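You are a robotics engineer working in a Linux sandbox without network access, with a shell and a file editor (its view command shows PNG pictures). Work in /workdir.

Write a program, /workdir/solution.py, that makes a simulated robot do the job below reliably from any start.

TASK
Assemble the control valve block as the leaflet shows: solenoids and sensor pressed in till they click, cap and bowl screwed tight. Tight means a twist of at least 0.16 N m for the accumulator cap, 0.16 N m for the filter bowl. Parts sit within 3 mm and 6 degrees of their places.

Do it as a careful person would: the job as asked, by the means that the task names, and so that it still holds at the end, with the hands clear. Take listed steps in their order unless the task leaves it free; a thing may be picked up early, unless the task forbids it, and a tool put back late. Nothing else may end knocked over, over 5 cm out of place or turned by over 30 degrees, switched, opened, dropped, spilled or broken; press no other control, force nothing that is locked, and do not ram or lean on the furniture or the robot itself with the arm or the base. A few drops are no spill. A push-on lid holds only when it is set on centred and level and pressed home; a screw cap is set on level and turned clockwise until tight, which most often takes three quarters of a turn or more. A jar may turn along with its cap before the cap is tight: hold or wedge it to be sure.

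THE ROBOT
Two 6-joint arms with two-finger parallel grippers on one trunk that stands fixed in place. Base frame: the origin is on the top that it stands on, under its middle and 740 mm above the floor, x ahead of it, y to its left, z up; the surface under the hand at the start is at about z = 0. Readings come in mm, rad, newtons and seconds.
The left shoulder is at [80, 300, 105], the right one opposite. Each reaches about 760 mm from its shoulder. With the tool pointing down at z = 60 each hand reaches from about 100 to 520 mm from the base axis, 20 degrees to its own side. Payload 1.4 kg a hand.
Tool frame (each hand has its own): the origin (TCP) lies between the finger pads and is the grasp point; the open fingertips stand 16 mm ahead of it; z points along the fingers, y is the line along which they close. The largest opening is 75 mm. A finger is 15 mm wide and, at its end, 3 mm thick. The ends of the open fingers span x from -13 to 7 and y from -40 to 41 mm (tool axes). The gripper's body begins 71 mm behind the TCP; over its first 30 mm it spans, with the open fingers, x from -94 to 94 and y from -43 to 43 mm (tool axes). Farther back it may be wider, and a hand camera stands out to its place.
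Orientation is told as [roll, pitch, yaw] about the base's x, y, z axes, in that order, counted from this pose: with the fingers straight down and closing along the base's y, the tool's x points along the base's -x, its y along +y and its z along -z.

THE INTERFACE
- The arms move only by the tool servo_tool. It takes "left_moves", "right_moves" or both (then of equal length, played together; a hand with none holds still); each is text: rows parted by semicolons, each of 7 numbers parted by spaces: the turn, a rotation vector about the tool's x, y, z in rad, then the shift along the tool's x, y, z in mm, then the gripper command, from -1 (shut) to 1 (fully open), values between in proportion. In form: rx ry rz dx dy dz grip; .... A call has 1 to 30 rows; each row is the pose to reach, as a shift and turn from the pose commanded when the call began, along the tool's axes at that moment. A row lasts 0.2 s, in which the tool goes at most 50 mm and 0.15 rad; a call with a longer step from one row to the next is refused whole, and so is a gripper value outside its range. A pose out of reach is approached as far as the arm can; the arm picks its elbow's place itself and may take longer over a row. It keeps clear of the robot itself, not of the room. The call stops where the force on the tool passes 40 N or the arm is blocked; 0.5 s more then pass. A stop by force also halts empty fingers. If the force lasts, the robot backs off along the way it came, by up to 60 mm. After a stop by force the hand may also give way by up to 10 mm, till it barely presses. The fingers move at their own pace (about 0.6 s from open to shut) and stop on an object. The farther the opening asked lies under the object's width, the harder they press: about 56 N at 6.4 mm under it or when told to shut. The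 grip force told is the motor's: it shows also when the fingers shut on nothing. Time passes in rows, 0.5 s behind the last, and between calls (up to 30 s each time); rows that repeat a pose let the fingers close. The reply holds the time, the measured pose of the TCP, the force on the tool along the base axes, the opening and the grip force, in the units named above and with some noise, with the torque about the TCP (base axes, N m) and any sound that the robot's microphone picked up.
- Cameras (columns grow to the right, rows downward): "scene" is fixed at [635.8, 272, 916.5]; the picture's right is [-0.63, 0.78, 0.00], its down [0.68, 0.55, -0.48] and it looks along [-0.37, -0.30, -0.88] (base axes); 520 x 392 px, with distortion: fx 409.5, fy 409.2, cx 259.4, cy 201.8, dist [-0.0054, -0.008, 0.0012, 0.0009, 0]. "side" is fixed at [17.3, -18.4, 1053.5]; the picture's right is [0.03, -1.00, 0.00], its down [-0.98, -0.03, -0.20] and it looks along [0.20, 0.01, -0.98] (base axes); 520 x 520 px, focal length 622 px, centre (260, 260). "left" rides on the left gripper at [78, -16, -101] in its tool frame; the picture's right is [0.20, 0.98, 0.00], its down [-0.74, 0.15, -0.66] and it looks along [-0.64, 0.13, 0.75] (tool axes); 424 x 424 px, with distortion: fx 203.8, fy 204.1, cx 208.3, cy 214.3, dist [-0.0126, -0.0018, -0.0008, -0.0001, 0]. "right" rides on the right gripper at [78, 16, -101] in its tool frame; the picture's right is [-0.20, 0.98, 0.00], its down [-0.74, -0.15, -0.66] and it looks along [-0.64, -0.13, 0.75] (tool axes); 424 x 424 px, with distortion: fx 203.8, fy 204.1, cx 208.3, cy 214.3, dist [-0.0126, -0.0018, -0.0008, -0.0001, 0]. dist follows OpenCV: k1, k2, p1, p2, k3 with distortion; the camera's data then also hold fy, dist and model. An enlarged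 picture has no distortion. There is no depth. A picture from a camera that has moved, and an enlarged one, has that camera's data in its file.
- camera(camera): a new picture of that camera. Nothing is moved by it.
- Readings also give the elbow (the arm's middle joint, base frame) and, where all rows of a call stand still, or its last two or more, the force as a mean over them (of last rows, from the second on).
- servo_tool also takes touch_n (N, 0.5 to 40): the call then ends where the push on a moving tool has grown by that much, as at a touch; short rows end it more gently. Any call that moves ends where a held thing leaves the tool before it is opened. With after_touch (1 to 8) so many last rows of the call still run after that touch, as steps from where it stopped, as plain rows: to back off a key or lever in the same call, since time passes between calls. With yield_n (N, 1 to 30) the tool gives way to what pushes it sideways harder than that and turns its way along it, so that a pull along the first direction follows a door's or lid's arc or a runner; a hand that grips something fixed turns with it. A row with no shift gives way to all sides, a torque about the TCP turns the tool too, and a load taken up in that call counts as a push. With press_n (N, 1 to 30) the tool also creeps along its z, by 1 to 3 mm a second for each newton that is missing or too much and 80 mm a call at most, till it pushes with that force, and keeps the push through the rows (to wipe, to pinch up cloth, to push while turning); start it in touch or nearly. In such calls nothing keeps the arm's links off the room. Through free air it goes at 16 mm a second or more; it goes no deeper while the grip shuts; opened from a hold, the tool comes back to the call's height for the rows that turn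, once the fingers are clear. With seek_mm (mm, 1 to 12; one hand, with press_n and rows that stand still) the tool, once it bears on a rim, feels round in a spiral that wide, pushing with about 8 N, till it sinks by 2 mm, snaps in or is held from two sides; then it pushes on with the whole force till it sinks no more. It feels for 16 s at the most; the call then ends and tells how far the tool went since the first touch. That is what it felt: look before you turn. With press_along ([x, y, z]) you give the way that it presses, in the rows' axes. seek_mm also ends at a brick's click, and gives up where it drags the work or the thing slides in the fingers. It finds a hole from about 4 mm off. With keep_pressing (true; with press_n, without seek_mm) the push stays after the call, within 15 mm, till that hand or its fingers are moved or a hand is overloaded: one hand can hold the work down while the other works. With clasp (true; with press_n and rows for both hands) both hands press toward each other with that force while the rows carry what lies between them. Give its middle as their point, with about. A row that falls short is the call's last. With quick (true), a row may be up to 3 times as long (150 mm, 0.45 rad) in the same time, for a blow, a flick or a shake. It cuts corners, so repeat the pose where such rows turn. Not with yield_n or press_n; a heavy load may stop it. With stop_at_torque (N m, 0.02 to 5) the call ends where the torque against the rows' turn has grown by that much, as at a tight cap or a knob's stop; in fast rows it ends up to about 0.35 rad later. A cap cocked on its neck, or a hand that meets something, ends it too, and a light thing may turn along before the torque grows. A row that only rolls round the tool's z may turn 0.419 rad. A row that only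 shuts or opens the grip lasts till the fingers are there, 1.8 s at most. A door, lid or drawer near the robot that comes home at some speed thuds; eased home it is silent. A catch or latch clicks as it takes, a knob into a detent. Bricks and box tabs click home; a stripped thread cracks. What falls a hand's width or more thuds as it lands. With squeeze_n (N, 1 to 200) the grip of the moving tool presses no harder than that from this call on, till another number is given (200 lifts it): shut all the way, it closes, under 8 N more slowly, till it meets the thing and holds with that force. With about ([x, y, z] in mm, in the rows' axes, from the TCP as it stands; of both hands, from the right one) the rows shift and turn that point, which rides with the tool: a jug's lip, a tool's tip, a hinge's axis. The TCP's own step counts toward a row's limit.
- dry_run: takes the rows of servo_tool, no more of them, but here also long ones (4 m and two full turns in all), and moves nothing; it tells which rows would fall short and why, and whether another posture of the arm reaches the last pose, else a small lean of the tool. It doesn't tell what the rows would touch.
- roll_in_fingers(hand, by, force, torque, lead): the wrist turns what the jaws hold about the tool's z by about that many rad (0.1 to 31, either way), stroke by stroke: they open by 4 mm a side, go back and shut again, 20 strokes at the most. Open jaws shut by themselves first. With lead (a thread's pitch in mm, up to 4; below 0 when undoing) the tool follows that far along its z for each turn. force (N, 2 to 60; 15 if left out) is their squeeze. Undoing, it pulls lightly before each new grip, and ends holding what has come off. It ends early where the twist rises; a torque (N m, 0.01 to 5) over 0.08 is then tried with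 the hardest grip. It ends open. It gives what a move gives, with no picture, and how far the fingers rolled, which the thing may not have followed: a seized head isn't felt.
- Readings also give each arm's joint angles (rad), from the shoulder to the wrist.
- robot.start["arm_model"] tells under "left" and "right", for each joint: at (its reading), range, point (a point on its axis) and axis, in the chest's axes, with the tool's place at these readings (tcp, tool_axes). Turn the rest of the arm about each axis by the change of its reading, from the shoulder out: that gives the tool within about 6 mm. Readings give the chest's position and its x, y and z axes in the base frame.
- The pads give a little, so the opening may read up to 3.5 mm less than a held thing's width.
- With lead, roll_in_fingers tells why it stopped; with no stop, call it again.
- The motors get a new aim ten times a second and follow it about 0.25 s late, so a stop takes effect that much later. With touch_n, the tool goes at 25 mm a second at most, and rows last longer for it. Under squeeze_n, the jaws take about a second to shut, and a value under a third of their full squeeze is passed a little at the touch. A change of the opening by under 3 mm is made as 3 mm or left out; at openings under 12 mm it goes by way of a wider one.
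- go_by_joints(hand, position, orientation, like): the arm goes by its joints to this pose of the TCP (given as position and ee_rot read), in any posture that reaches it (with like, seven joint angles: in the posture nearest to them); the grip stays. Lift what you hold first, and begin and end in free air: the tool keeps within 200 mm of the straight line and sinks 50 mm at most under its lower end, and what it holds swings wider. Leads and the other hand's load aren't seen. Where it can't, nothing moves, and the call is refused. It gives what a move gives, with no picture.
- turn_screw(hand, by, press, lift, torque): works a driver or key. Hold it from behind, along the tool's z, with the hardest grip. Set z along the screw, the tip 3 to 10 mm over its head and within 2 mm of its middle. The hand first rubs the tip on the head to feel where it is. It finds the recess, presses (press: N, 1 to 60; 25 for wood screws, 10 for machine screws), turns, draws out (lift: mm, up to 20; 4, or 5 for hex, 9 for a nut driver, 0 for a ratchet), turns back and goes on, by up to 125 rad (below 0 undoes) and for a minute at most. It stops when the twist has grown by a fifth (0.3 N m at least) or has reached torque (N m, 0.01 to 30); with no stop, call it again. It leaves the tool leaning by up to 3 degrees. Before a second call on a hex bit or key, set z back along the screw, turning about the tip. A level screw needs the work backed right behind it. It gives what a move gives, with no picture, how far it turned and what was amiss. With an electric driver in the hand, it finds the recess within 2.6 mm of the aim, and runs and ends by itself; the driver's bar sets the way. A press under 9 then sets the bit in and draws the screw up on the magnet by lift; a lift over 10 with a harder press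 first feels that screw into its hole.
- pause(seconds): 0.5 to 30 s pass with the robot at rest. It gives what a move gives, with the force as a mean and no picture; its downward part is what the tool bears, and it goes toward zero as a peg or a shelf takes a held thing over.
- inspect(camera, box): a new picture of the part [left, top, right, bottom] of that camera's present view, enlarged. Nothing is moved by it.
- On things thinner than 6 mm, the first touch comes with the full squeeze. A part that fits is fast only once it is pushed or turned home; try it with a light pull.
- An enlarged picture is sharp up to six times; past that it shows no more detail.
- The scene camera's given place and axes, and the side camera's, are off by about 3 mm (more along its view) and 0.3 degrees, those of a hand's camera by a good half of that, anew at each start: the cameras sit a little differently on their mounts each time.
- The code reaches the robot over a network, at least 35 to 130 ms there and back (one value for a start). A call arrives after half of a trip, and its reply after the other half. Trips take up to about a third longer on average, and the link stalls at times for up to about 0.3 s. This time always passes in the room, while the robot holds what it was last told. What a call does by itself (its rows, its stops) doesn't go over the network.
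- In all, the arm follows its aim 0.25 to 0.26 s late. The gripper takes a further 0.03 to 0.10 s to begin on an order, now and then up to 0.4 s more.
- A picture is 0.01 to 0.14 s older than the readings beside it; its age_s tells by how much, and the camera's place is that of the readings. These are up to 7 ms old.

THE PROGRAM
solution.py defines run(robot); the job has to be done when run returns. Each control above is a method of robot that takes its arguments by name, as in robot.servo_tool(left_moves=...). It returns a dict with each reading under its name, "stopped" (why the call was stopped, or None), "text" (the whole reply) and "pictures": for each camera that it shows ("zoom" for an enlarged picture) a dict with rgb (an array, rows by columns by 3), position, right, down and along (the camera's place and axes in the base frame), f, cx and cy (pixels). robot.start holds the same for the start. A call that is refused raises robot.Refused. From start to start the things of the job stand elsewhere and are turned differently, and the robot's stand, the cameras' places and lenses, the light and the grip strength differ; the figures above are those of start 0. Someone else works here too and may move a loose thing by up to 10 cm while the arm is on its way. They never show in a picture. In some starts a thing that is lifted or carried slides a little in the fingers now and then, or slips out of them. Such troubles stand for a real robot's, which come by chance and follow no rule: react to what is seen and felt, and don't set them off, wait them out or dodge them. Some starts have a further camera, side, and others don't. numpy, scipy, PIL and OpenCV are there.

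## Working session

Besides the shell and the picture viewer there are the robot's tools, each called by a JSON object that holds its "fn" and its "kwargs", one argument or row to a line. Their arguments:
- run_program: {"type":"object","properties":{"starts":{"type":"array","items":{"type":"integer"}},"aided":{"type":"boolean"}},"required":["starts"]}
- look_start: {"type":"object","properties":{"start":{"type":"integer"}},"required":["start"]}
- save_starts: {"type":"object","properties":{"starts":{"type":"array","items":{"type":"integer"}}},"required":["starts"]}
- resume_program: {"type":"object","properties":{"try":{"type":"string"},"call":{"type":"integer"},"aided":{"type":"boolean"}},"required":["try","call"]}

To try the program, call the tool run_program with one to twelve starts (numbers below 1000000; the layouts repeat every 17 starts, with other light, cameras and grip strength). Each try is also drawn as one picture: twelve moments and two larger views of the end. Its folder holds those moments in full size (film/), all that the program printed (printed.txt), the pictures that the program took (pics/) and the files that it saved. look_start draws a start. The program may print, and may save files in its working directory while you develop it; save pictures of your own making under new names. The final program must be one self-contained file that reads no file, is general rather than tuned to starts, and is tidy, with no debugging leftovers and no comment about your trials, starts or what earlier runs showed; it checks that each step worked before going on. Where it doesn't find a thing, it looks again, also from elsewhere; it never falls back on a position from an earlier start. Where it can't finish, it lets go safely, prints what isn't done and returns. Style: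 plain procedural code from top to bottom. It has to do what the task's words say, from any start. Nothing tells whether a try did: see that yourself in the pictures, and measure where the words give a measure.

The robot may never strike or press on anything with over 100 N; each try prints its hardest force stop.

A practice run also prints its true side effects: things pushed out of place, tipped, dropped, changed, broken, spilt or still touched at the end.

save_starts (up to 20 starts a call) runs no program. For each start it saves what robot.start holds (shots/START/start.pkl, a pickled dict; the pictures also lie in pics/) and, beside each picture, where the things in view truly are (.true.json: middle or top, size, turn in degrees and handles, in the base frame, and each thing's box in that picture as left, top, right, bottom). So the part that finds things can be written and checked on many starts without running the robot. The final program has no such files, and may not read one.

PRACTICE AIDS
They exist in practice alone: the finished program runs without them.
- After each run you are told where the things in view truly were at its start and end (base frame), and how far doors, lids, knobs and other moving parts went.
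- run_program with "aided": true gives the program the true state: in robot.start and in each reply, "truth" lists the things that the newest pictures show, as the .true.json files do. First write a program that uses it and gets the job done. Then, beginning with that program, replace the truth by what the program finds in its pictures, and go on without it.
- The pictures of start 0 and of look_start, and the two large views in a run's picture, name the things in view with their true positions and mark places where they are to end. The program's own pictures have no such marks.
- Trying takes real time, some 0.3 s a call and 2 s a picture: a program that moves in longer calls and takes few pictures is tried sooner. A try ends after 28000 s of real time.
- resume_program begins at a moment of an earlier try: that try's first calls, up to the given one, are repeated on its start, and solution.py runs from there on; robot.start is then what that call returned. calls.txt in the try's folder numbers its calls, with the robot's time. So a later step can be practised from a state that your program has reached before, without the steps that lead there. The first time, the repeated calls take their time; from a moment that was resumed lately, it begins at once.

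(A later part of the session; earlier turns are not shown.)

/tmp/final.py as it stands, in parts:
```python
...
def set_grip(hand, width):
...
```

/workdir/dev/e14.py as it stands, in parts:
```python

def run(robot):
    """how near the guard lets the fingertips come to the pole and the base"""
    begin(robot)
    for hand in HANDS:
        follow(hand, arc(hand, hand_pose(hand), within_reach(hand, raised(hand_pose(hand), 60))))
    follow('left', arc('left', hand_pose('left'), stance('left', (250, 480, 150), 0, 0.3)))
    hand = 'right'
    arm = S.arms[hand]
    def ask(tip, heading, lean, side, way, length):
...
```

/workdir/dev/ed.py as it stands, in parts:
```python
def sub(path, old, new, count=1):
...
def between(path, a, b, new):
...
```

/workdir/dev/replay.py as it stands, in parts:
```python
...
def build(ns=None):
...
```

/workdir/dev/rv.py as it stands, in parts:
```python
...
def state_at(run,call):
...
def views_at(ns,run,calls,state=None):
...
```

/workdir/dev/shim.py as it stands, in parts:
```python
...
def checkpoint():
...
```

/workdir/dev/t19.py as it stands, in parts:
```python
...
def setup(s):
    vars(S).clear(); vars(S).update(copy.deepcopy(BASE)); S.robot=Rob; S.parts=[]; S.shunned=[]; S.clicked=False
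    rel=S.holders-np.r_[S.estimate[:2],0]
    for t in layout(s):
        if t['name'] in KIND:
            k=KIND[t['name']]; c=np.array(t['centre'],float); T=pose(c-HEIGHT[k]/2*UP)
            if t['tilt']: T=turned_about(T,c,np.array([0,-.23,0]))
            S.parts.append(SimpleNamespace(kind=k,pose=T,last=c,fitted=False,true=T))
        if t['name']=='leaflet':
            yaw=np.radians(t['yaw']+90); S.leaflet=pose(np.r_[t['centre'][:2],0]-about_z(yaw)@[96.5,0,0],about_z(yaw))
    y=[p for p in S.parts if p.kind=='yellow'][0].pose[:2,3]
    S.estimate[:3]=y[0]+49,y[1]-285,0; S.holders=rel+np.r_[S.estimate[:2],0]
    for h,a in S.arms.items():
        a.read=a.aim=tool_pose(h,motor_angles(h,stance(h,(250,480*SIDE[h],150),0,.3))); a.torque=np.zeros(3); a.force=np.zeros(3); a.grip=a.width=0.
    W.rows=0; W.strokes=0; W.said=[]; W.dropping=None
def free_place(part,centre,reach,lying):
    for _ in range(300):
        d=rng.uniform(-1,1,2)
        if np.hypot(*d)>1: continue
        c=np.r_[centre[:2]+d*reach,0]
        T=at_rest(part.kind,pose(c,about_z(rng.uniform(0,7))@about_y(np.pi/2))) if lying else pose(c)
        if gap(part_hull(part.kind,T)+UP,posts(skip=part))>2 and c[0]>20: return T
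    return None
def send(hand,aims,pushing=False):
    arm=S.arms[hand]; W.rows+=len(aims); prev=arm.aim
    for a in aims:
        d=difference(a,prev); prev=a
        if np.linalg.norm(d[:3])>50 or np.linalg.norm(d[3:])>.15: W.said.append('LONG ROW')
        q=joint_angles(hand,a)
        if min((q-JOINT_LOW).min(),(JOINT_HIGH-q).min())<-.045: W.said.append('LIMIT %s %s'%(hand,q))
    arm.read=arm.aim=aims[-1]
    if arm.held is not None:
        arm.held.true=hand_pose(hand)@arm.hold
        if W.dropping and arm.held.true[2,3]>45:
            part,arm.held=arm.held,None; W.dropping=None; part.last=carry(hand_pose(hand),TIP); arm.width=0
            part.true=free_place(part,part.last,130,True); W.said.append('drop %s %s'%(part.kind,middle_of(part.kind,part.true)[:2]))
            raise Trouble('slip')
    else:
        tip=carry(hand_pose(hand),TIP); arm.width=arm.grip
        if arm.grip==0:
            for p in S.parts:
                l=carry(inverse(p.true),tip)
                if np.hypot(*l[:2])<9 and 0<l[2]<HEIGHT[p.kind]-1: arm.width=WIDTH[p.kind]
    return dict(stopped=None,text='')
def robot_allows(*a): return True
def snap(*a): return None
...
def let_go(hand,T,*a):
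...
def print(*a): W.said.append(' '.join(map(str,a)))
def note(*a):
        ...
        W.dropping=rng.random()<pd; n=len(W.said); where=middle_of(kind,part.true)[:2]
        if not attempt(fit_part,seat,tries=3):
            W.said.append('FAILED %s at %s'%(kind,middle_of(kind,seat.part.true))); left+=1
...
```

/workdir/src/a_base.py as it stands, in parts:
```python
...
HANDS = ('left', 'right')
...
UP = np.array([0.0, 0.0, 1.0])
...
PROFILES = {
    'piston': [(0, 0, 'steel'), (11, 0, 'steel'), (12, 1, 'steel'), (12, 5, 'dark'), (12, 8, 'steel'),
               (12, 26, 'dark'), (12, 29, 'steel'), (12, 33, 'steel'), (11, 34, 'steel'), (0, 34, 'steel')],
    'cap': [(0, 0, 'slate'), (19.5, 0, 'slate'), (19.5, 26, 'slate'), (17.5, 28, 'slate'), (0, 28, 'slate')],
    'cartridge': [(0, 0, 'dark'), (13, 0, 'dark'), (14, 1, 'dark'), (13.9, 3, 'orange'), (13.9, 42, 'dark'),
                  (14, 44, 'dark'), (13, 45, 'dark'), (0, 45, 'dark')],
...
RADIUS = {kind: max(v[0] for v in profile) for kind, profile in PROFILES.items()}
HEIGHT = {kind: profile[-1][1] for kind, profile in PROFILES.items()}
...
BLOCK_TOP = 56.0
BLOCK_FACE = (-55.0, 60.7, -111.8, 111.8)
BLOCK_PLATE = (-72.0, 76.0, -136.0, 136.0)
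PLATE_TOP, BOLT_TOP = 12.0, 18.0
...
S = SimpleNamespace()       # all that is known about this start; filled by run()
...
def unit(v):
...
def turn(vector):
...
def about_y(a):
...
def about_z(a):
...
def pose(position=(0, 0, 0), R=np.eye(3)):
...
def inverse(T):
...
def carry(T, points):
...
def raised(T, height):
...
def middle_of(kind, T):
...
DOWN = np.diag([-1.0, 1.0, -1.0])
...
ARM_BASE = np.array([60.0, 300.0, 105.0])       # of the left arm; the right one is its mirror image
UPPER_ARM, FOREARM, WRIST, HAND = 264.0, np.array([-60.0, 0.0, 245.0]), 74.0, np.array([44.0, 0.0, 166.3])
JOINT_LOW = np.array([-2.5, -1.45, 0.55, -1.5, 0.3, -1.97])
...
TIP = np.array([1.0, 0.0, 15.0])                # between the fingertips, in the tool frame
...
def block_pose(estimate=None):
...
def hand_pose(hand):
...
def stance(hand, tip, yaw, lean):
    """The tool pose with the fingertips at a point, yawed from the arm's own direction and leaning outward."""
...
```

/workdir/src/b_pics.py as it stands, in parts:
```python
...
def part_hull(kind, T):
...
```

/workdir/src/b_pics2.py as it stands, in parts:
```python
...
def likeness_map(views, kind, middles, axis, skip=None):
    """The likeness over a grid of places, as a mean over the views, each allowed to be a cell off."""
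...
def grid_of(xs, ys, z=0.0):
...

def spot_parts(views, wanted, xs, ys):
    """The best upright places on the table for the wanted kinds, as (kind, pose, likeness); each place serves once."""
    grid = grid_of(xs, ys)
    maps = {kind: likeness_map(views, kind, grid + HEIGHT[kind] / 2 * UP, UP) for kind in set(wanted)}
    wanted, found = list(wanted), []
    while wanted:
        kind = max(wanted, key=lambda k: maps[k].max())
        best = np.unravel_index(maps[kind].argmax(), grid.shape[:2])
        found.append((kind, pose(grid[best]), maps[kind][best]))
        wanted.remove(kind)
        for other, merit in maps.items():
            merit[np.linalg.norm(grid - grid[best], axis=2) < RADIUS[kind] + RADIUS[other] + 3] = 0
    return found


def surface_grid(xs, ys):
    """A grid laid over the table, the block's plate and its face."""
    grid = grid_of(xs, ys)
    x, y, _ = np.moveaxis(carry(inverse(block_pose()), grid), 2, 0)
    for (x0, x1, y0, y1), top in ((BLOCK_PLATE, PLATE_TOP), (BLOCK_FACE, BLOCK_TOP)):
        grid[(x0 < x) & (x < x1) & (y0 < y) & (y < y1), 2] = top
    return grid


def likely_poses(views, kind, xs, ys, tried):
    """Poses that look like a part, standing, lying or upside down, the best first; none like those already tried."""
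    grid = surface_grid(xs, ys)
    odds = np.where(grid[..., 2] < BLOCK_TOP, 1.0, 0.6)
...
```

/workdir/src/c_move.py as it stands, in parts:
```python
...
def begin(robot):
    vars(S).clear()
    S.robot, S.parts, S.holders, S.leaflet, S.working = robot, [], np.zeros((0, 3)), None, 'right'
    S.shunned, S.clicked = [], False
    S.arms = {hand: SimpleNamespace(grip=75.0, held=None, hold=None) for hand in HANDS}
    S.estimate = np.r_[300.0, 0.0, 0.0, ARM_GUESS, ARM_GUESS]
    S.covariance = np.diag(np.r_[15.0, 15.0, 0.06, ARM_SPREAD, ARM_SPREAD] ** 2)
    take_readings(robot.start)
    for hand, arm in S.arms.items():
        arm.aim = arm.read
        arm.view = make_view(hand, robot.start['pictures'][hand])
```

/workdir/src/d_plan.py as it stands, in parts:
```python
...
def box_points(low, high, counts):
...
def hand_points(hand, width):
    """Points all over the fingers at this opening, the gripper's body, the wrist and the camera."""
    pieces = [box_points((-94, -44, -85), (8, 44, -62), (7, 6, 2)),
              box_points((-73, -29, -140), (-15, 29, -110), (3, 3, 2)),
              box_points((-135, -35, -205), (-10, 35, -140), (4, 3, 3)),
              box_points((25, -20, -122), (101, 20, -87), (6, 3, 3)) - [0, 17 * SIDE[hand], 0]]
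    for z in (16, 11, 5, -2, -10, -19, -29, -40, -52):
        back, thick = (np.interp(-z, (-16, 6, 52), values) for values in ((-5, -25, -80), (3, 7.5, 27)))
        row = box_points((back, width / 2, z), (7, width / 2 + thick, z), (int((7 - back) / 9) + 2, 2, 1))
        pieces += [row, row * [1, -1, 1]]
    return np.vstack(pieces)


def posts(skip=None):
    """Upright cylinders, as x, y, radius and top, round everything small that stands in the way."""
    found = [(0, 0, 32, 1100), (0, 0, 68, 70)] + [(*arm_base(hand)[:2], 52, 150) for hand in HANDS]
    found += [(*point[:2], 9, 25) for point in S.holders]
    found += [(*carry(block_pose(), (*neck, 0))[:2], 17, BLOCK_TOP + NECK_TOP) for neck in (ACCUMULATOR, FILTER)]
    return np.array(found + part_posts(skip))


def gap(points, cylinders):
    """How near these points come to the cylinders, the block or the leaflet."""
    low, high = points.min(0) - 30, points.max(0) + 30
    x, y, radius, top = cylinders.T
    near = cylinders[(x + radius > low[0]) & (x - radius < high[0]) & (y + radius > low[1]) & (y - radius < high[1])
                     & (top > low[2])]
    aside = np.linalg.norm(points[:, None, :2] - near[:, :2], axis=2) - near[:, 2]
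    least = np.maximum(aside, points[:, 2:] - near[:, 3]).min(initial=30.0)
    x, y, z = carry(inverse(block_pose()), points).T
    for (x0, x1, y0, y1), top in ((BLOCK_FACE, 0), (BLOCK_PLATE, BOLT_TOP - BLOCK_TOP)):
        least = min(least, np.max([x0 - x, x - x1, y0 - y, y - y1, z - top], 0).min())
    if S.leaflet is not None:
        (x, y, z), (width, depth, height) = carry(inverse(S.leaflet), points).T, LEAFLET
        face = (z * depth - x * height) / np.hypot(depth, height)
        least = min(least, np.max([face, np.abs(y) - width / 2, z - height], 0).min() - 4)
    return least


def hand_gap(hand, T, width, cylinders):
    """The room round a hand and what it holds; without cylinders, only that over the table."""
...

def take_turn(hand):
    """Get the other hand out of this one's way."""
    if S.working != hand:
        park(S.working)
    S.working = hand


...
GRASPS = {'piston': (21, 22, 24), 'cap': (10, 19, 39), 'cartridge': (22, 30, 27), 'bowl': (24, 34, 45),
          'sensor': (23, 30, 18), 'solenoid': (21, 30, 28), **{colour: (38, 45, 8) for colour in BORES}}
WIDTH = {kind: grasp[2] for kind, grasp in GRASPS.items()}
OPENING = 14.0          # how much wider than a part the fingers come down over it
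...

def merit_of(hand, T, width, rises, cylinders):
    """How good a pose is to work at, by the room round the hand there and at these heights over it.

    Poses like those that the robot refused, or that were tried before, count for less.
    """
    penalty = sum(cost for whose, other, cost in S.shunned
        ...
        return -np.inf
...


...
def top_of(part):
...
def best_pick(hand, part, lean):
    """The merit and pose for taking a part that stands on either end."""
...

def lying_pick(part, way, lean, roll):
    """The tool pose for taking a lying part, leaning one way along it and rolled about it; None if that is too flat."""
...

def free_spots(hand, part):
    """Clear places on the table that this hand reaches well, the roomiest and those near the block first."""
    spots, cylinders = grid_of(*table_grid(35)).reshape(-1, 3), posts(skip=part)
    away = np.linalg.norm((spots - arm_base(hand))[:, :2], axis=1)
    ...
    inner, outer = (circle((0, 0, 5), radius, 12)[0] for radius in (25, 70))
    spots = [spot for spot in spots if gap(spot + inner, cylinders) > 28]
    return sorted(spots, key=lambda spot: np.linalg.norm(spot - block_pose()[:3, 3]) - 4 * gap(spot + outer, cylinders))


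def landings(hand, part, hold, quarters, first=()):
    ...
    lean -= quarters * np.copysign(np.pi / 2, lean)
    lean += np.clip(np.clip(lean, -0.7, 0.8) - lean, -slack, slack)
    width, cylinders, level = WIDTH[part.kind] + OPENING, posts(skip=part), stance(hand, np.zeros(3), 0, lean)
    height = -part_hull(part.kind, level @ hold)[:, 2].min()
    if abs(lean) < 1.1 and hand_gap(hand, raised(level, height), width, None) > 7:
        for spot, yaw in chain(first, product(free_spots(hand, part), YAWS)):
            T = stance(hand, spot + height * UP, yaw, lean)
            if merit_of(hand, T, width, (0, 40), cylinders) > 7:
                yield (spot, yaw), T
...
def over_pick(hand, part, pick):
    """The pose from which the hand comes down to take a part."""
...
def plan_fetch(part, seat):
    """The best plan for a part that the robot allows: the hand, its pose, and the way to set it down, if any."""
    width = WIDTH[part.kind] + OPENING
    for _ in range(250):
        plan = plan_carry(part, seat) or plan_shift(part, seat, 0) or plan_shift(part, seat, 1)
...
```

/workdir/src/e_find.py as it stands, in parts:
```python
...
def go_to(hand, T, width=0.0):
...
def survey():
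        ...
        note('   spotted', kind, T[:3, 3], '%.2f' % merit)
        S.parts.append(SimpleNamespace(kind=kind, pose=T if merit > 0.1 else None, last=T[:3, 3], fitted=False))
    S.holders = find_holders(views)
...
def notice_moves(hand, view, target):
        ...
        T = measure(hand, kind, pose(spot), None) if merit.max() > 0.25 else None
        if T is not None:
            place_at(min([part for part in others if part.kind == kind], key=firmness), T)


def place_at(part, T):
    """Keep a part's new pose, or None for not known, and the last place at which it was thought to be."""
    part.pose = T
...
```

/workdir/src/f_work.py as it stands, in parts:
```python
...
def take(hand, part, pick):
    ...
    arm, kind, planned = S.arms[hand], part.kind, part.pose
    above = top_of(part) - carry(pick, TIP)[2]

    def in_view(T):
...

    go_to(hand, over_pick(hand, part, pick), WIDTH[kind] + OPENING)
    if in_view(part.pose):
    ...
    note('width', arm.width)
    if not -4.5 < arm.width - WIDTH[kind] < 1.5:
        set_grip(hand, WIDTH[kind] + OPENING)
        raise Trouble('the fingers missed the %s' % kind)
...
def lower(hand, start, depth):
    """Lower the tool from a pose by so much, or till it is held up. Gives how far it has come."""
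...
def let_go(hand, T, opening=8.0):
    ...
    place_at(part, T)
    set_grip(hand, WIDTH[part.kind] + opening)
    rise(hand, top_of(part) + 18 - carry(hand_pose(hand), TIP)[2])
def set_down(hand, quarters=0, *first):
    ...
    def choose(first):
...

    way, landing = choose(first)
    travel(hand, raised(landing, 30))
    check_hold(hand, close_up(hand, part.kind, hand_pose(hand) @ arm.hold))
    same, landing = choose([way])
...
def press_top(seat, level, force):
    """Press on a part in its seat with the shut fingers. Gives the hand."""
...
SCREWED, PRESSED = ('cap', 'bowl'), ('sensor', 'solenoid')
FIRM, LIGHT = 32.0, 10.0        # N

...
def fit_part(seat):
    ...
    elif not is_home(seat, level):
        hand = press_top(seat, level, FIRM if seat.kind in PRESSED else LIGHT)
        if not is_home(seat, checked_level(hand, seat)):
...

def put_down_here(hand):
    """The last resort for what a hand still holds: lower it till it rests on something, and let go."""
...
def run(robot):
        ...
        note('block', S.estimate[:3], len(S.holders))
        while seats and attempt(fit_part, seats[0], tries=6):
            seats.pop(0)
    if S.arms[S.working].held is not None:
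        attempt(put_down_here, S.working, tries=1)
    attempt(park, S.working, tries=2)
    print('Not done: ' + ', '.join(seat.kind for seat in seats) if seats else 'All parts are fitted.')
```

```bash
cd /workdir/dev; cat > t37.py <<'E'
"""own likeness against the best rival's, in the first look at each part"""
from rv import *
import re
ns=build(); globals().update(ns)
def one(run):
    L=open(run+'/notes.txt').read().split('\n'); items=[]
    for i,l in enumerate(L):
        m=re.match(r'(\d+) measure (\w+) moved .* at \[(.*?)\] \[(.*?)\] share ([\d.]+)',l)
        if m and ' shift ' in L[i-1]:
            nxt=[x for x in L[i+1:i+200] if not re.match(r'\d+ +(dry|other|stray|shift)',x)][:1]
            if float(m[5])>.55 and nxt and '=====' in nxt[0]:
                items.append((int(L[i-1].split()[0]),m[2],np.array(m[3].split(),float),np.array(m[4].split(),float),float(m[5])))
    for n,kind,mid,axis,share in items:
        st=state_at(run,n); v=views_at(ns,run,[n],st)[n]
        S.parts=[p for p in S.parts if p.pose is not None and np.linalg.norm(middle_of(p.kind,p.pose)[:2]-mid[:2])>15]
        near=np.arange(-6,6.1,1.5); out={}
        for k in PROFILES:
            c=mid.copy(); c[2]=mid[2]+(HEIGHT[k]-HEIGHT[kind])/2*abs(axis[2])
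            out[k]=likeness_map([v],k,c+grid_of(near,near),unit(axis)).max()
        r=max((k for k in out if k!=kind),key=out.get)
        print(run[8:],n,kind,'%.2f share %.2f axis %.1f'%(out[kind],share,axis[2]),r,'%.2f'%out[r],'ratio %.2f'%(out[r]/out[kind]),flush=True)
for run in sys.argv[1:]: one(run)
E
(python3 t37.py ../runs/029_start5* ../runs/023_start3* > /tmp/i1.txt &  python3 t37.py ../runs/029_start[67]* ../runs/023_start4* > /tmp/i2.txt; wait); cat /tmp/i1.txt /tmp/i2.txt | sort -k12 -n -r | head -30; cat /tmp/i1.txt /tmp/i2.txt | wc -l;  cat /tmp/i1.txt /tmp/i2.txt | sort -k4 -n | head -20
```

```text
029_start61 256 cartridge 0.18 share 0.72 axis 1.0 solenoid 0.42 ratio 2.40
029_start53 708 solenoid 0.49 share 0.96 axis 1.0 cartridge 0.26 ratio 0.53
023_start37 629 solenoid 0.49 share 0.94 axis 1.0 cartridge 0.25 ratio 0.52
029_start52 693 solenoid 0.52 share 0.94 axis 1.0 cartridge 0.27 ratio 0.51
029_start67 641 solenoid 0.52 share 0.93 axis 1.0 cartridge 0.26 ratio 0.50
029_start59 703 solenoid 0.59 share 0.93 axis 1.0 cartridge 0.30 ratio 0.50
029_start54 747 solenoid 0.56 share 0.91 axis 1.0 cartridge 0.28 ratio 0.50
029_start54 694 solenoid 0.56 share 0.94 axis 1.0 cartridge 0.28 ratio 0.50
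023_start43 678 solenoid 0.51 share 0.96 axis 1.0 cartridge 0.25 ratio 0.50
023_start34 784 solenoid 0.47 share 0.91 axis 1.0 cartridge 0.24 ratio 0.50
029_start67 732 solenoid 0.54 share 0.94 axis 1.0 cartridge 0.26 ratio 0.49
029_start53 754 solenoid 0.59 share 0.95 axis 1.0 cartridge 0.29 ratio 0.49
029_start52 765 solenoid 0.57 share 0.92 axis 1.0 cartridge 0.28 ratio 0.49
023_start48 817 solenoid 0.53 share 0.91 axis 1.0 cartridge 0.26 ratio 0.49
023_start48 723 solenoid 0.56 share 0.91 axis 1.0 cartridge 0.27 ratio 0.49
023_start46 805 solenoid 0.56 share 0.90 axis 1.0 cartridge 0.27 ratio 0.49
023_start34 743 solenoid 0.56 share 0.92 axis 1.0 cartridge 0.27 ratio 0.49
029_start74 894 solenoid 0.55 share 0.94 axis 1.0 cartridge 0.26 ratio 0.48
029_start62 652 solenoid 0.57 share 0.94 axis 1.0 cartridge 0.27 ratio 0.48
029_start59 752 solenoid 0.59 share 0.93 axis 1.0 cartridge 0.28 ratio 0.48
023_start48 675 solenoid 0.55 share 0.90 axis 1.0 cartridge 0.26 ratio 0.48
029_start67 685 solenoid 0.57 share 0.94 axis 1.0 cartridge 0.26 ratio 0.47
029_start66 752 solenoid 0.59 share 0.94 axis 1.0 cartridge 0.28 ratio 0.47
029_start62 792 solenoid 0.54 share 0.92 axis 1.0 cartridge 0.26 ratio 0.47
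029_start59 799 solenoid 0.59 share 0.94 axis 1.0 cartridge 0.28 ratio 0.47
029_start54 798 solenoid 0.57 share 0.93 axis 1.0 cartridge 0.27 ratio 0.47
023_start48 64 piston 0.38 share 0.80 axis 1.0 sensor 0.18 ratio 0.47
023_start46 718 solenoid 0.60 share 0.94 axis 1.0 cartridge 0.28 ratio 0.47
023_start37 837 solenoid 0.58 share 0.94 axis 1.0 cartridge 0.27 ratio 0.47
029_start64 76 piston 0.38 share 0.90 axis 1.0 sensor 0.17 ratio 0.46
254
029_start61 256 cartridge 0.18 share 0.72 axis 1.0 solenoid 0.42 ratio 2.40
023_start34 53 piston 0.33 share 0.88 axis 1.0 sensor 0.15 ratio 0.43
023_start41 687 solenoid 0.34 share 0.82 axis 1.0 cap 0.12 ratio 0.35
029_start63 865 solenoid 0.34 share 0.70 axis -0.0 yellow 0.11 ratio 0.31
023_start37 703 solenoid 0.36 share 0.78 axis 0.0 yellow 0.12 ratio 0.32
023_start37 735 solenoid 0.38 share 0.98 axis 0.0 cartridge 0.11 ratio 0.28
023_start48 64 piston 0.38 share 0.80 axis 1.0 sensor 0.18 ratio 0.47
029_start62 49 piston 0.38 share 0.92 axis 1.0 sensor 0.17 ratio 0.44
029_start64 76 piston 0.38 share 0.90 axis 1.0 sensor 0.17 ratio 0.46
029_start74 475 sensor 0.39 share 0.97 axis 1.0 piston 0.13 ratio 0.32
023_start34 441 sensor 0.40 share 0.91 axis 1.0 piston 0.17 ratio 0.43
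023_start39 53 piston 0.40 share 0.90 axis 1.0 sensor 0.17 ratio 0.42
029_start52 52 piston 0.40 share 0.83 axis 1.0 sensor 0.18 ratio 0.44
029_start66 55 piston 0.40 share 0.93 axis 1.0 sensor 0.18 ratio 0.45
029_start67 53 piston 0.40 share 0.90 axis 1.0 sensor 0.17 ratio 0.42
029_start74 498 sensor 0.40 share 0.97 axis 1.0 piston 0.13 ratio 0.32
023_start41 53 piston 0.41 share 0.92 axis 1.0 sensor 0.15 ratio 0.38
023_start43 53 piston 0.41 share 0.94 axis 1.0 sensor 0.18 ratio 0.43
029_start53 91 cap 0.41 share 0.90 axis 1.0 piston 0.17 ratio 0.41
029_start64 54 piston 0.41 share 0.89 axis 1.0 sensor 0.16 ratio 0.40
```

```bash
cd /workdir; python3 - <<'E'
import glob,re,numpy as np
R=[]
for f in glob.glob('runs/02[39]*/notes.txt'):
    cur=[];snap=False;kind=None
    for l in open(f):
        if '=====' in l: kind=l.split()[2]
        if 'snap' in l: snap=True
        m=re.match(r'\d+ +push (\d+) \[(.*?)\] \[(.*?)\] ([\d.]+)',l)
        if m: cur.append((int(m[1]),np.array(m[3].split(),float),float(m[4])))
        elif cur and '!!' not in l:
            F=np.array([c[1] for c in cur]); R.append((F[:,2].max(),np.hypot(F[:,0],F[:,1]).max(),cur[-1][0],snap,cur[-1][2],kind,f[5:16],l.split()[0])); cur=[];snap=False
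R.sort(reverse=True)
for r in R[:15]: print(r)
print(len(R), [r for r in R if not r[3]], np.percentile([r[1] for r in R],[50,90,100]))
E
```

```text
(np.float64(31.6), np.float64(17.31040149736568), 64, False, 27.3, 'solenoid', '029_start55', '828')
(np.float64(20.9), np.float64(11.713667231059622), 44, True, 27.5, 'solenoid', '029_start53', '802')
(np.float64(20.8), np.float64(9.984988733093292), 40, True, 16.5, 'sensor', '023_start34', '483')
(np.float64(20.5), np.float64(4.3266615305567875), 24, True, 27.3, 'solenoid', '023_start46', '893')
(np.float64(19.1), np.float64(6.438167441127949), 44, True, 16.6, 'sensor', '023_start43', '476')
(np.float64(19.1), np.float64(5.047771785649585), 28, True, 16.7, 'sensor', '029_start62', '489')
(np.float64(18.9), np.float64(5.664803615307418), 28, True, 16.4, 'sensor', '023_start46', '546')
(np.float64(18.8), np.float64(8.363013810822029), 24, True, 27.7, 'solenoid', '023_start46', '846')
(np.float64(18.7), np.float64(8.207313811473275), 40, True, 16.5, 'sensor', '029_start66', '483')
(np.float64(18.5), np.float64(7.144928271158501), 32, True, 27.4, 'solenoid', '029_start63', '799')
(np.float64(18.4), np.float64(4.561797891182817), 28, True, 16.5, 'sensor', '029_start63', '591')
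(np.float64(18.2), np.float64(4.243819034784589), 24, True, 27.5, 'solenoid', '029_start62', '789')
(np.float64(18.1), np.float64(10.131633629380802), 32, True, 27.3, 'solenoid', '029_start59', '797')
(np.float64(18.1), np.float64(8.521150157109075), 36, True, 27.3, 'solenoid', '029_start59', '750')
(np.float64(18.1), np.float64(2.823118842698621), 24, True, 27.4, 'solenoid', '023_start37', '805')
88 [(np.float64(31.6), np.float64(17.31040149736568), 64, False, 27.3, 'solenoid', '029_start55', '828')] [ 4.50217729  7.17825938 17.3104015 ]
```

```bash
cd /workdir; awk '$1>=776 && $1<=806' runs/029_start55/notes.txt | cut -c1-200; cd dev; python3 pv.py 029_start55 a 3 785-797 826-828
```

```text
777 ===== solenoid right [ 0.79 -0.52  2.6   0.64  1.84  0.52] []
779 shift solenoid merit 0.55 [1.5 0.  0. ]
780 measure solenoid moved [-1.44 -0.06  0.57] at [ 221.18 -174.6    26.28] [-0.  0.  1.] share 0.85 243
781    settle [ 0.2   1.15 -0.32  0.17  0.15  0.13]
783 shift solenoid merit 0.53 [0. 0. 0.]
784 measure solenoid moved [-0.47  0.01  0.29] at [ 220.71 -174.6    26.57] [-0.  0.  1.] share 0.90 254
785    settle [-0.34 -1.28  1.27 -0.16 -0.19 -0.08]
786    settle [-0.21 -0.18 -1.11 -0.05  0.5   0.04]
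787 width 27.3
789 hold change [-0.03 -1.52 -0.12] [ 0.1   0.11 -0.06] share 0.85 178 w 27.3
792 hold change [-0.15  1.89 -0.04] [-0.26  0.08  0.14] share 0.86 181 w 27.3
792 regard [ 0.46 -0.23  0.    0.06  0.   -0.2 ]
793    settle [ 2.18  2.9   4.11  1.04 -0.85 -0.12]
794    settle [ 0.13  0.49 -0.35 -0.09 -0.17  0.07]
796 hold change [-0.16 -0.75  0.15] [ 0.25 -0.03 -0.14] share 0.86 180 w 27.3
796 regard [ 0.1  -0.03  0.2   0.03 -0.04 -0.01]
797    settle [ 0.32  0.57  0.75  0.13 -0.02  0.  ]
798    settle [-0.17 -0.45  0.22 -0.2   0.11  0.11]
798    lower [ 0.17  0.45 -0.22] lag 0.0 [ 0.5  0.9 -1.3]
799    lower [-0.49  0.3  -3.51] lag 0.7 [ 0.1 -0.3 -0.9]
800    lower [ 0.01  0.28 -6.52] lag 1.7 [1.3 0.6 0.9]
801    lower [-0.25  0.64 -9.33] lag 2.9 [-0.1  0.5 -0.1]
802    lower [ -0.43   0.08 -13.92] lag 2.3 [ 0.4  0.4 -1. ]
803    lower [  0.96   0.66 -17.32] lag 2.9 [-0.1  1.  -0.7]
804    lower [  0.31   0.6  -22.  ] lag 2.2 [-0.1 -0.5  0.5]
805    lower [  0.6    0.3  -22.11] lag 4.1 [-0.1 -0.4  3.3]
806    lower [  0.6    0.3  -22.21] lag 6.0 [-0.6 -0.4  4.1]
806 level -2.2 
```

View /tmp/a.png

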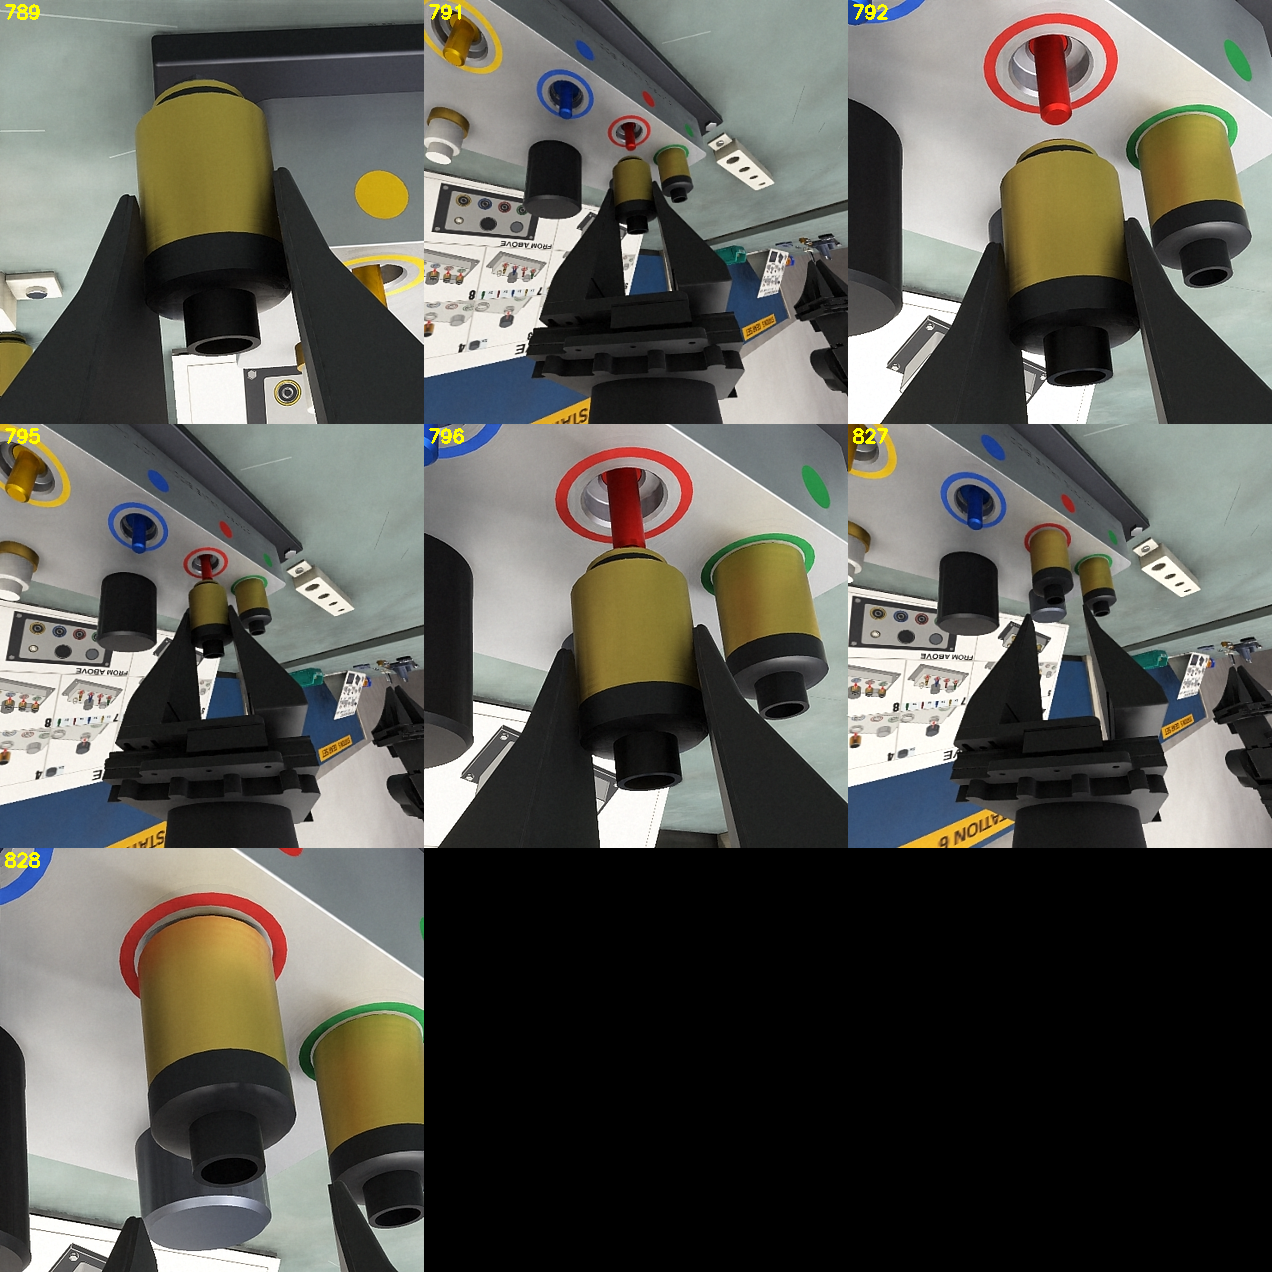

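```bash
cd /workdir; cat dev/ed.py; cat > /tmp/ed1.py <<'E'
from ed import *
sub('d_plan', """        back, thick = (np.interp(-z, (-16, 6, 52), values) for values in ((-5, -25, -80), (3, 7.5, 27)))
        row = box_points((back, width / 2, z), (7, width / 2 + thick, z), (int((7 - back) / 9) + 2, 2, 1))
""", """        back, thick = (np.interp(-z, (-16, 6, 52), values) for values in ((-5, -25, -92), (3, 7.5, 27)))
        row = box_points((back, width / 2, z), (7, width / 2 + thick, z), (int((7 - back) / 9) + 2, 2 + (z < -25), 1))
""")
sub('d_plan', "(0, 0, 32, 1100), (0, 0, 68, 70)]", "(0, 0, 32, 1100), (0, 0, 58, 60)]")
sub('d_plan', '''"""How near these points come to the cylinders, the block or the leaflet."""''', '''"""How near these points come to the cylinders, the arms' feet, the block or the leaflet."""''')
sub('d_plan', """    x, y, z = carry(inverse(block_pose()), points).T
    for (x0""", """    least = min(least, (np.abs(np.abs(points) - ARM_BASE * [1, 1, 0]) - ARM_FOOT).max(1).min())
    x, y, z = carry(inverse(block_pose()), points).T
    for (x0""")
sub('a_base', """UPPER_ARM, FOREARM""", """ARM_FOOT = np.array([37.0, 101.0, 52.0])        # how far its foot spreads from its axis, and how high
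UPPER_ARM, FOREARM""")
E
grep -n "np.abs(points)" src/d_plan.py
```

```text
def sub(path, old, new, count=1):
    s=open(path).read()
    assert s.count(old)>=1, (path, old)
    open(path,'w').write(s.replace(old,new) if count==0 else s.replace(old,new,count))
def between(path, a, b, new):
    s=open(path).read(); i=s.index(a); j=s.index(b,i) if b else len(s)
    open(path,'w').write(s[:i]+new+s[j:])
```

```bash
cd /workdir; cat > /tmp/ed1.py <<'E'
from ed import *
A,B,D,E,F=('src/%s.py'%n for n in ('a_base','b_pics2','d_plan','e_find','f_work'))
sub(D, """values in ((-5, -25, -80), (3, 7.5, 27)))
        row = box_points((back, width / 2, z), (7, width / 2 + thick, z), (int((7 - back) / 9) + 2, 2, 1))
""", """values in ((-5, -25, -92), (3, 7.5, 27)))
        row = box_points((back, width / 2, z), (7, width / 2 + thick, z), (int((7 - back) / 9) + 2, 2, 1))
""")
sub(D, "(0, 0, 32, 1100), (0, 0, 68, 70)]", "(0, 0, 32, 1100), (0, 0, 58, 60)]")
sub(D, '''"""How near these points come to the cylinders, the block or the leaflet."""''', '''"""How near these points come to the cylinders, the block, the arms' feet or the leaflet."""''')
sub(D, """    x, y, z = carry(inverse(block_pose()), points).T
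    for (x0, x1, y0, y1), top in ((BLOCK_FACE, 0), (BLOCK_PLATE, BOLT_TOP - BLOCK_TOP)):
        least = min(least, np.max([x0 - x, x - x1, y0 - y, y - y1, z - top], 0).min())
""", """    local = carry(inverse(block_pose()), points).T
    boxes = [(local, BLOCK_FACE, 0), (local, BLOCK_PLATE, BOLT_TOP - BLOCK_TOP),
             ((points[:, 0], np.abs(points[:, 1]), points[:, 2]), ARM_FOOT, ARM_FOOT_TOP)]
    for (x, y, z), (x0, x1, y0, y1), top in boxes:
        least = min(least, np.max([x0 - x, x - x1, y0 - y, y - y1, z - top], 0).min())
""")
sub(A, """UPPER_ARM, FOREARM,""", """ARM_FOOT, ARM_FOOT_TOP = (23.0, 97.0, 199.0, 401.0), 52.0
UPPER_ARM, FOREARM,""")

# identity
between(B, "def spot_parts", "def surface_grid", '''def spot_parts(views, wanted, xs, ys):
    """Upright places on the table for the wanted kinds, as (kind, pose, likeness); the least doubtful go first."""
    grid = grid_of(xs, ys)
    maps = {kind: likeness_map(views, kind, grid + HEIGHT[kind] / 2 * UP, UP) for kind in set(wanted)}
    wanted, found = list(wanted), []
    while wanted:
        near = {kind: cv2.dilate(maps[kind], np.ones((5, 5))) for kind in wanted}
        leads = {kind: maps[kind] - 0.5 * np.max([near[other] * (other != kind) for other in near], 0) for kind in near}
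        kind = max(leads, key=lambda each: leads[each].max())
        best = np.unravel_index(leads[kind].argmax(), grid.shape[:2])
        found.append((kind, pose(grid[best]), maps[kind][best]))
        wanted.remove(kind)
        for other, merit in maps.items():
            merit[np.linalg.norm(grid - grid[best], axis=2) < RADIUS[kind] + RADIUS[other] + 3] = 0
    return found


def looks_like(view, kind, T, skip):
    """Whether the thing at T is of this kind, rather than of another."""
    near, axis = np.arange(-6, 6.1, 1.5), T[:3, 2]
    merits = {other: likeness_map([view], other, middle_of(kind, T) + grid_of(near, near, rise), axis, skip).max()
              for other in PROFILES for rise in [abs(axis[2]) * (HEIGHT[other] - HEIGHT[kind]) / 2]}
    note('   like', kind, '%.2f %.2f' % (merits[kind], sorted(merits.values())[-2]))
    return merits[kind] >= 0.8 * max(merits.values())


''')
sub(B, "grid_of(near, near, rise), axis, skip).max()\n              for other in PROFILES for rise in [abs(axis[2]) * (HEIGHT[other] - HEIGHT[kind]) / 2]}", "XX")
sub(B, """    near, axis = np.arange(-6, 6.1, 1.5), T[:3, 2]
    merits = {other: likeness_map([view], other, middle_of(kind, T) + XX
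""", """    near, axis, merits = np.arange(-6, 6.1, 1.5), T[:3, 2], {}
    for other in PROFILES:
        places = middle_of(kind, T) + grid_of(near, near, abs(axis[2]) * (HEIGHT[other] - HEIGHT[kind]) / 2)
        merits[other] = likeness_map([view], other, places, axis, skip).max()
""")
sub(E, "pose=T if merit > 0.1 else None", "pose=T if merit > 0.18 else None")
sub(E, """        if T is not None:
            place_at(min(""", """        if T is not None and looks_like(view, kind, T, None):
            place_at(min(""")
sub(E, """    place_at(part, T)
    notice_moves""", """    place_at(part, T if T is not None and looks_like(view, part.kind, T, part) else None)
    notice_moves""")
E
PYTHONPATH=dev python3 /tmp/ed1.py; cat dev/t20.py | head -30; ls runs | grep -c .; ls runs/0{16,19,20}*/log.pkl
```

```text
"""debug a failure of t19: t20.py file"""
import t19,sys,pickle,traceback,numpy as np
from t19 import *
d,seat=pickle.load(open(sys.argv[1],'rb')); vars(S).update(d); S.robot=Rob; W.rows=0; W.said=[]; W.dropping=None; W.strokes=0
t19.rng=np.random.default_rng(0)
_travel=t19.travel
def travel(hand,goal,width=None):
    try: _travel(hand,goal,width)
    except Trouble:
        arm=S.arms[hand]; start=hand_pose(hand); cyl=posts(); w=max(arm.width,width or 0)
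        builtins.print(hand,'held',arm.held and arm.held.kind,'from',carry(start,TIP),joint_angles(hand,start),'to',carry(goal,TIP),joint_angles(hand,goal),[hand_gap(hand,T,w,cyl) for T in (start,goal)])
        for height, radius in [(h, r) for r in (700, 400) for h in (105, 175)] + [(200, 330)]:
            poses=route(hand,start,goal,height,radius)
            builtins.print(height,radius, None if poses is None else np.array([hand_gap(hand,T,w,cyl) for T in poses]).round().astype(int))
        raise
t19.travel=travel
try: t19.fit_part(seat)
except Trouble: traceback.print_exc(limit=-4)
builtins.print(W.said)
78
runs/016_start0/log.pkl
runs/016_start3/log.pkl
runs/016_start5/log.pkl
runs/016_start8/log.pkl
runs/019_start18/log.pkl
runs/019_start21/log.pkl
runs/019_start23/log.pkl
runs/019_start28/log.pkl
runs/020_start19/log.pkl
runs/020_start25/log.pkl
runs/020_start27/log.pkl
runs/020_start29/log.pkl
runs/020_start30/log.pkl
runs/020_start32/log.pkl
runs/020_start33/log.pkl
runs/020_start40/log.pkl
```

```bash
cd /workdir; cat > /tmp/ed2.py <<'E'
from ed import *
A,B,C,D,E,F=('src/%s.py'%n for n in ('a_base','b_pics2','c_move','d_plan','e_find','f_work'))
between(D, "def lying_pick", "def free_spots", '''def lying_pick(part, way, lean, roll, ends):
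    """The tool pose for taking a lying part across or by its ends, leaning along it and rolled about it; or None."""
    point = carry(part.pose, (HEIGHT[part.kind] / 2 if ends else GRASPS[part.kind][1]) * UP)
    R = turn(roll * way) @ about_z(np.arctan2(way[1], way[0]) + ends * np.pi / 2) @ about_y(-lean) @ DOWN
    lowest = 3 + 6 * abs(R[2, 0]) + (width_in(part.kind, ends) + OPENING) / 2 * abs(R[2, 1])
    deeper = min(5.0, point[2] - part_hull(part.kind, part.pose)[:, 2].min() - lowest)
    return pose(point + deeper * turn(roll * way) @ -UP - R @ TIP, R) if deeper > -1.5 else None


def best_lying_pick(hand, part, way, lean, rolls, ends):
    """The merit and pose of the best of these rolls for taking a lying part."""
    best, cylinders, width = (-np.inf, None), posts(skip=part), width_in(part.kind, ends) + OPENING
    for roll in rolls:
        T = lying_pick(part, way, lean, roll, ends)
        merit = -np.inf if T is None else merit_of(hand, T, width, (0, 20, 40), cylinders) - 12 * abs(roll) - 20 * ends
        best = (merit, T) if merit > best[0] else best
    return best


def picks(part):
    """All ways to take a part however it stands or lies, as (hand, pose), the roomiest first."""
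    axis, leans = part.pose[:3, 2], (0.7, 0.6, 0.78, 0.5, 0.37, 0.15, 0.0, -0.2, -0.4, -0.55, -0.63, -0.7)
    if abs(axis[2]) > 0.7:
        found = [(*best_pick(hand, part, lean), hand) for hand, lean in product(HANDS, leans)]
    else:
        grasps = [(lean, (0, 0.25, -0.25, 0.5, -0.5), False) for lean in leans]
        grasps += [(0, [roll], True) for roll in np.arange(-0.9, 0.91, 0.15)]
        found = [(*best_lying_pick(hand, part, way, *grasp), hand)
                 for hand, grasp, way in product(HANDS, grasps, (axis, -axis))]
    return [(hand, T) for merit, T, hand in sorted(found, key=lambda each: -each[0]) if merit > -np.inf]


''')
sub(D, '''def merit_of(''', '''def by_ends(hold):
    return abs(hold[1, 2]) > 0.7


def width_in(kind, ends):
    """How wide a part is between the fingers."""
    return HEIGHT[kind] if ends else WIDTH[kind]


def merit_of(''')
sub(D, '''    lean += np.clip(np.clip(lean, -0.7, 0.8) - lean, -slack, slack)
    width, cylinders, level = WIDTH[part.kind] + OPENING, posts(skip=part), stance(hand, np.zeros(3), 0, lean)
    height = -part_hull(part.kind, level @ hold)[:, 2].min()
    if abs(lean) < 1.1 and hand_gap(hand, raised(level, height), width, None) > 7:
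''', '''    lean += np.clip(np.clip(lean, -0.7, 0.8) - lean, -slack, slack)
    lean, possible = (0.2, quarters == 1) if by_ends(hold) else (lean, abs(lean) < 1.1)
    width, cylinders = width_in(part.kind, by_ends(hold)) + OPENING, posts(skip=part)
    level = stance(hand, np.zeros(3), 0, lean)
    height = -part_hull(part.kind, level @ hold)[:, 2].min()
    if possible and hand_gap(hand, raised(level, height), width, None) > 7:
''')
sub(D, '''    width = WIDTH[part.kind] + OPENING
    for _ in range(250):''', '''    for _ in range(250):''')
sub(D, '''        take_turn(hand)
        if S.arms[hand].grip != width:''', '''        width = width_in(part.kind, by_ends(inverse(pick) @ part.pose)) + OPENING
        take_turn(hand)
        if S.arms[hand].grip != width:''')
sub(F, '''    above = top_of(part) - carry(pick, TIP)[2]
''', '''    above, width = top_of(part) - carry(pick, TIP)[2], width_in(kind, by_ends(inverse(pick) @ planned))
''')
sub(F, "go_to(hand, over_pick(hand, part, pick), WIDTH[kind] + OPENING)", "go_to(hand, over_pick(hand, part, pick), width + OPENING)")
sub(F, '''arm.width - WIDTH[kind] < 1.5:
        set_grip(hand, WIDTH[kind] + OPENING)''', '''arm.width - width < 1.5:
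        set_grip(hand, width + OPENING)''')
sub(F, "set_grip(hand, WIDTH[part.kind] + opening)", "set_grip(hand, width_in(part.kind, by_ends(arm.hold)) + opening)")

# spots that were used before go last
sub(D, '''    """Clear places on the table that this hand reaches well, the roomiest and those near the block first."""
    spots, cylinders''', '''    """Clear places on the table that this hand reaches well; first the roomy, near the block and not yet tried."""
    def cost(spot):
        tried = sum(np.linalg.norm(spot - other) < 60 for other in S.tried_spots)
        return np.linalg.norm(spot - block_pose()[:3, 3]) - 4 * gap(spot + outer, cylinders) + 100 * tried

    spots, cylinders''')
sub(D, '''    spots = [spot for spot in spots if gap(spot + inner, cylinders) > 28]
    return sorted(spots, key=lambda spot: np.linalg.norm(spot - block_pose()[:3, 3]) - 4 * gap(spot + outer, cylinders))
''', '''    return sorted([spot for spot in spots if gap(spot + inner, cylinders) > 28], key=cost)
''')
sub(F, '''    way, landing = choose(first)
''', '''    way, landing = choose(first)
    S.tried_spots.append(way[0])
''')
sub(C, "S.shunned, S.clicked = [], False", "S.shunned, S.tried_spots, S.clicked = [], [], False")

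# pushing and trying
sub(F, "FIRM, LIGHT = 32.0, 10.0        # N", "LIGHT, FIRM, HARD = 10.0, 23.0, 31.0        # N")
sub(F, "press_top(seat, level, FIRM if seat.kind in PRESSED else LIGHT)", "press_top(seat, level, HARD if seat.kind in PRESSED else LIGHT)")
between(F, "def put_down_here", "def run(robot)", '''def put_down_here():
    """The last resort for what the hand still holds: lower it till it rests on something, and let go."""
    hand = S.working
    arm, here = S.arms[hand], hand_pose(hand)
    if arm.held is not None:
        lower(hand, here, part_hull(arm.held.kind, here @ arm.hold)[:, 2].min() + 5)
        let_go(hand, hand_pose(hand) @ arm.hold, OPENING)


def worked(action, *arguments):
    checkpoint()
    try:
        action(*arguments)
        return True
    except Exception as trouble:
        print('Trouble:', trouble)
        note('TROUBLE', trouble, '' if isinstance(trouble, Trouble) else _tb.format_exc())
        return False


def attempt(action, *arguments, tries):
    """Try an action so many times, getting clear after each trouble. Gives whether it worked."""
    for _ in range(tries):
        if worked(action, *arguments):
            return True
        if not any(worked(remedy) for remedy in [get_clear] * 3 + [put_down_here] * 2):
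            break
    return False


''')
sub(F, '''tries=6):
            seats.pop(0)
    if S.arms[S.working].held is not None:
        attempt(put_down_here, S.working, tries=1)
''', '''tries=8):
            seats.pop(0)
''')
E
PYTHONPATH=dev python3 /tmp/ed2.py; cd dev; python3 - <<'E'
from ed import *
sub('t19.py',"S.shunned=[];","S.shunned=[]; S.tried_spots=[];")
sub('t19.py',"if np.hypot(*l[:2])<9 and 0<l[2]<HEIGHT[p.kind]-1: arm.width=WIDTH[p.kind]","if np.hypot(*l[:2])<9 and 0<l[2]<HEIGHT[p.kind]-1: arm.width=width_in(p.kind,by_ends(inverse(hand_pose(hand))@p.true))")
sub('t19.py',"def robot_allows(*a): return True","""def robot_allows(hand,way,goals):
    hp=hand_points(hand,round(S.arms[hand].grip)); hp=hp[hp[:,0]<20]
    for T in goals:
        x,y,z=carry(T,hp).T; r=np.hypot(x,y)
        box=np.linalg.norm(np.maximum([np.abs(x-60)-36,np.abs(np.abs(y)-300)-100,z-50],0),axis=0).min()
        if min(box,r.min()-22,np.hypot(np.maximum(r-47,0),np.maximum(z-47,0)).min())<10: return False
    return True
def looks_like(*a): return True""")
sub('t19.py',"if gap(part_hull(part.kind,T)+UP,posts(skip=part))>2","cyl=posts(skip=part); cyl[1,2]=47; cyl[2:4,2]=30\n        if gap(part_hull(part.kind,T)+UP,cyl)>1")
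sub('t19.py',"attempt(fit_part,seat,tries=3)","attempt(fit_part,seat,tries=2)")
E
(python3 t19.py 0 9 0 0 1 > /tmp/k1.txt 2>&1 & python3 t19.py 9 17 0 0 1 > /tmp/k2.txt 2>&1; wait); cat /tmp/k1.txt /tmp/k2.txt
```

```text
0 left 0 rows 2017 6s 
1 left 0 rows 2053 7s 
2 left 0 rows 1895 5s 
3 left 0 rows 2022 6s 
4 left 0 rows 2054 8s 
5 left 0 rows 1938 7s 
6 left 0 rows 2228 7s 
7 left 0 rows 1953 5s 
8 left 0 rows 2070 6s 
9 left 0 rows 1957 6s 
10 left 0 rows 2176 7s 
11 left 0 rows 1982 6s 
12 left 0 rows 2131 6s 
13 left 0 rows 2002 6s 
14 left 0 rows 2006 7s 
15 left 0 rows 2031 6s 
16 left 0 rows 1974 5s 
```

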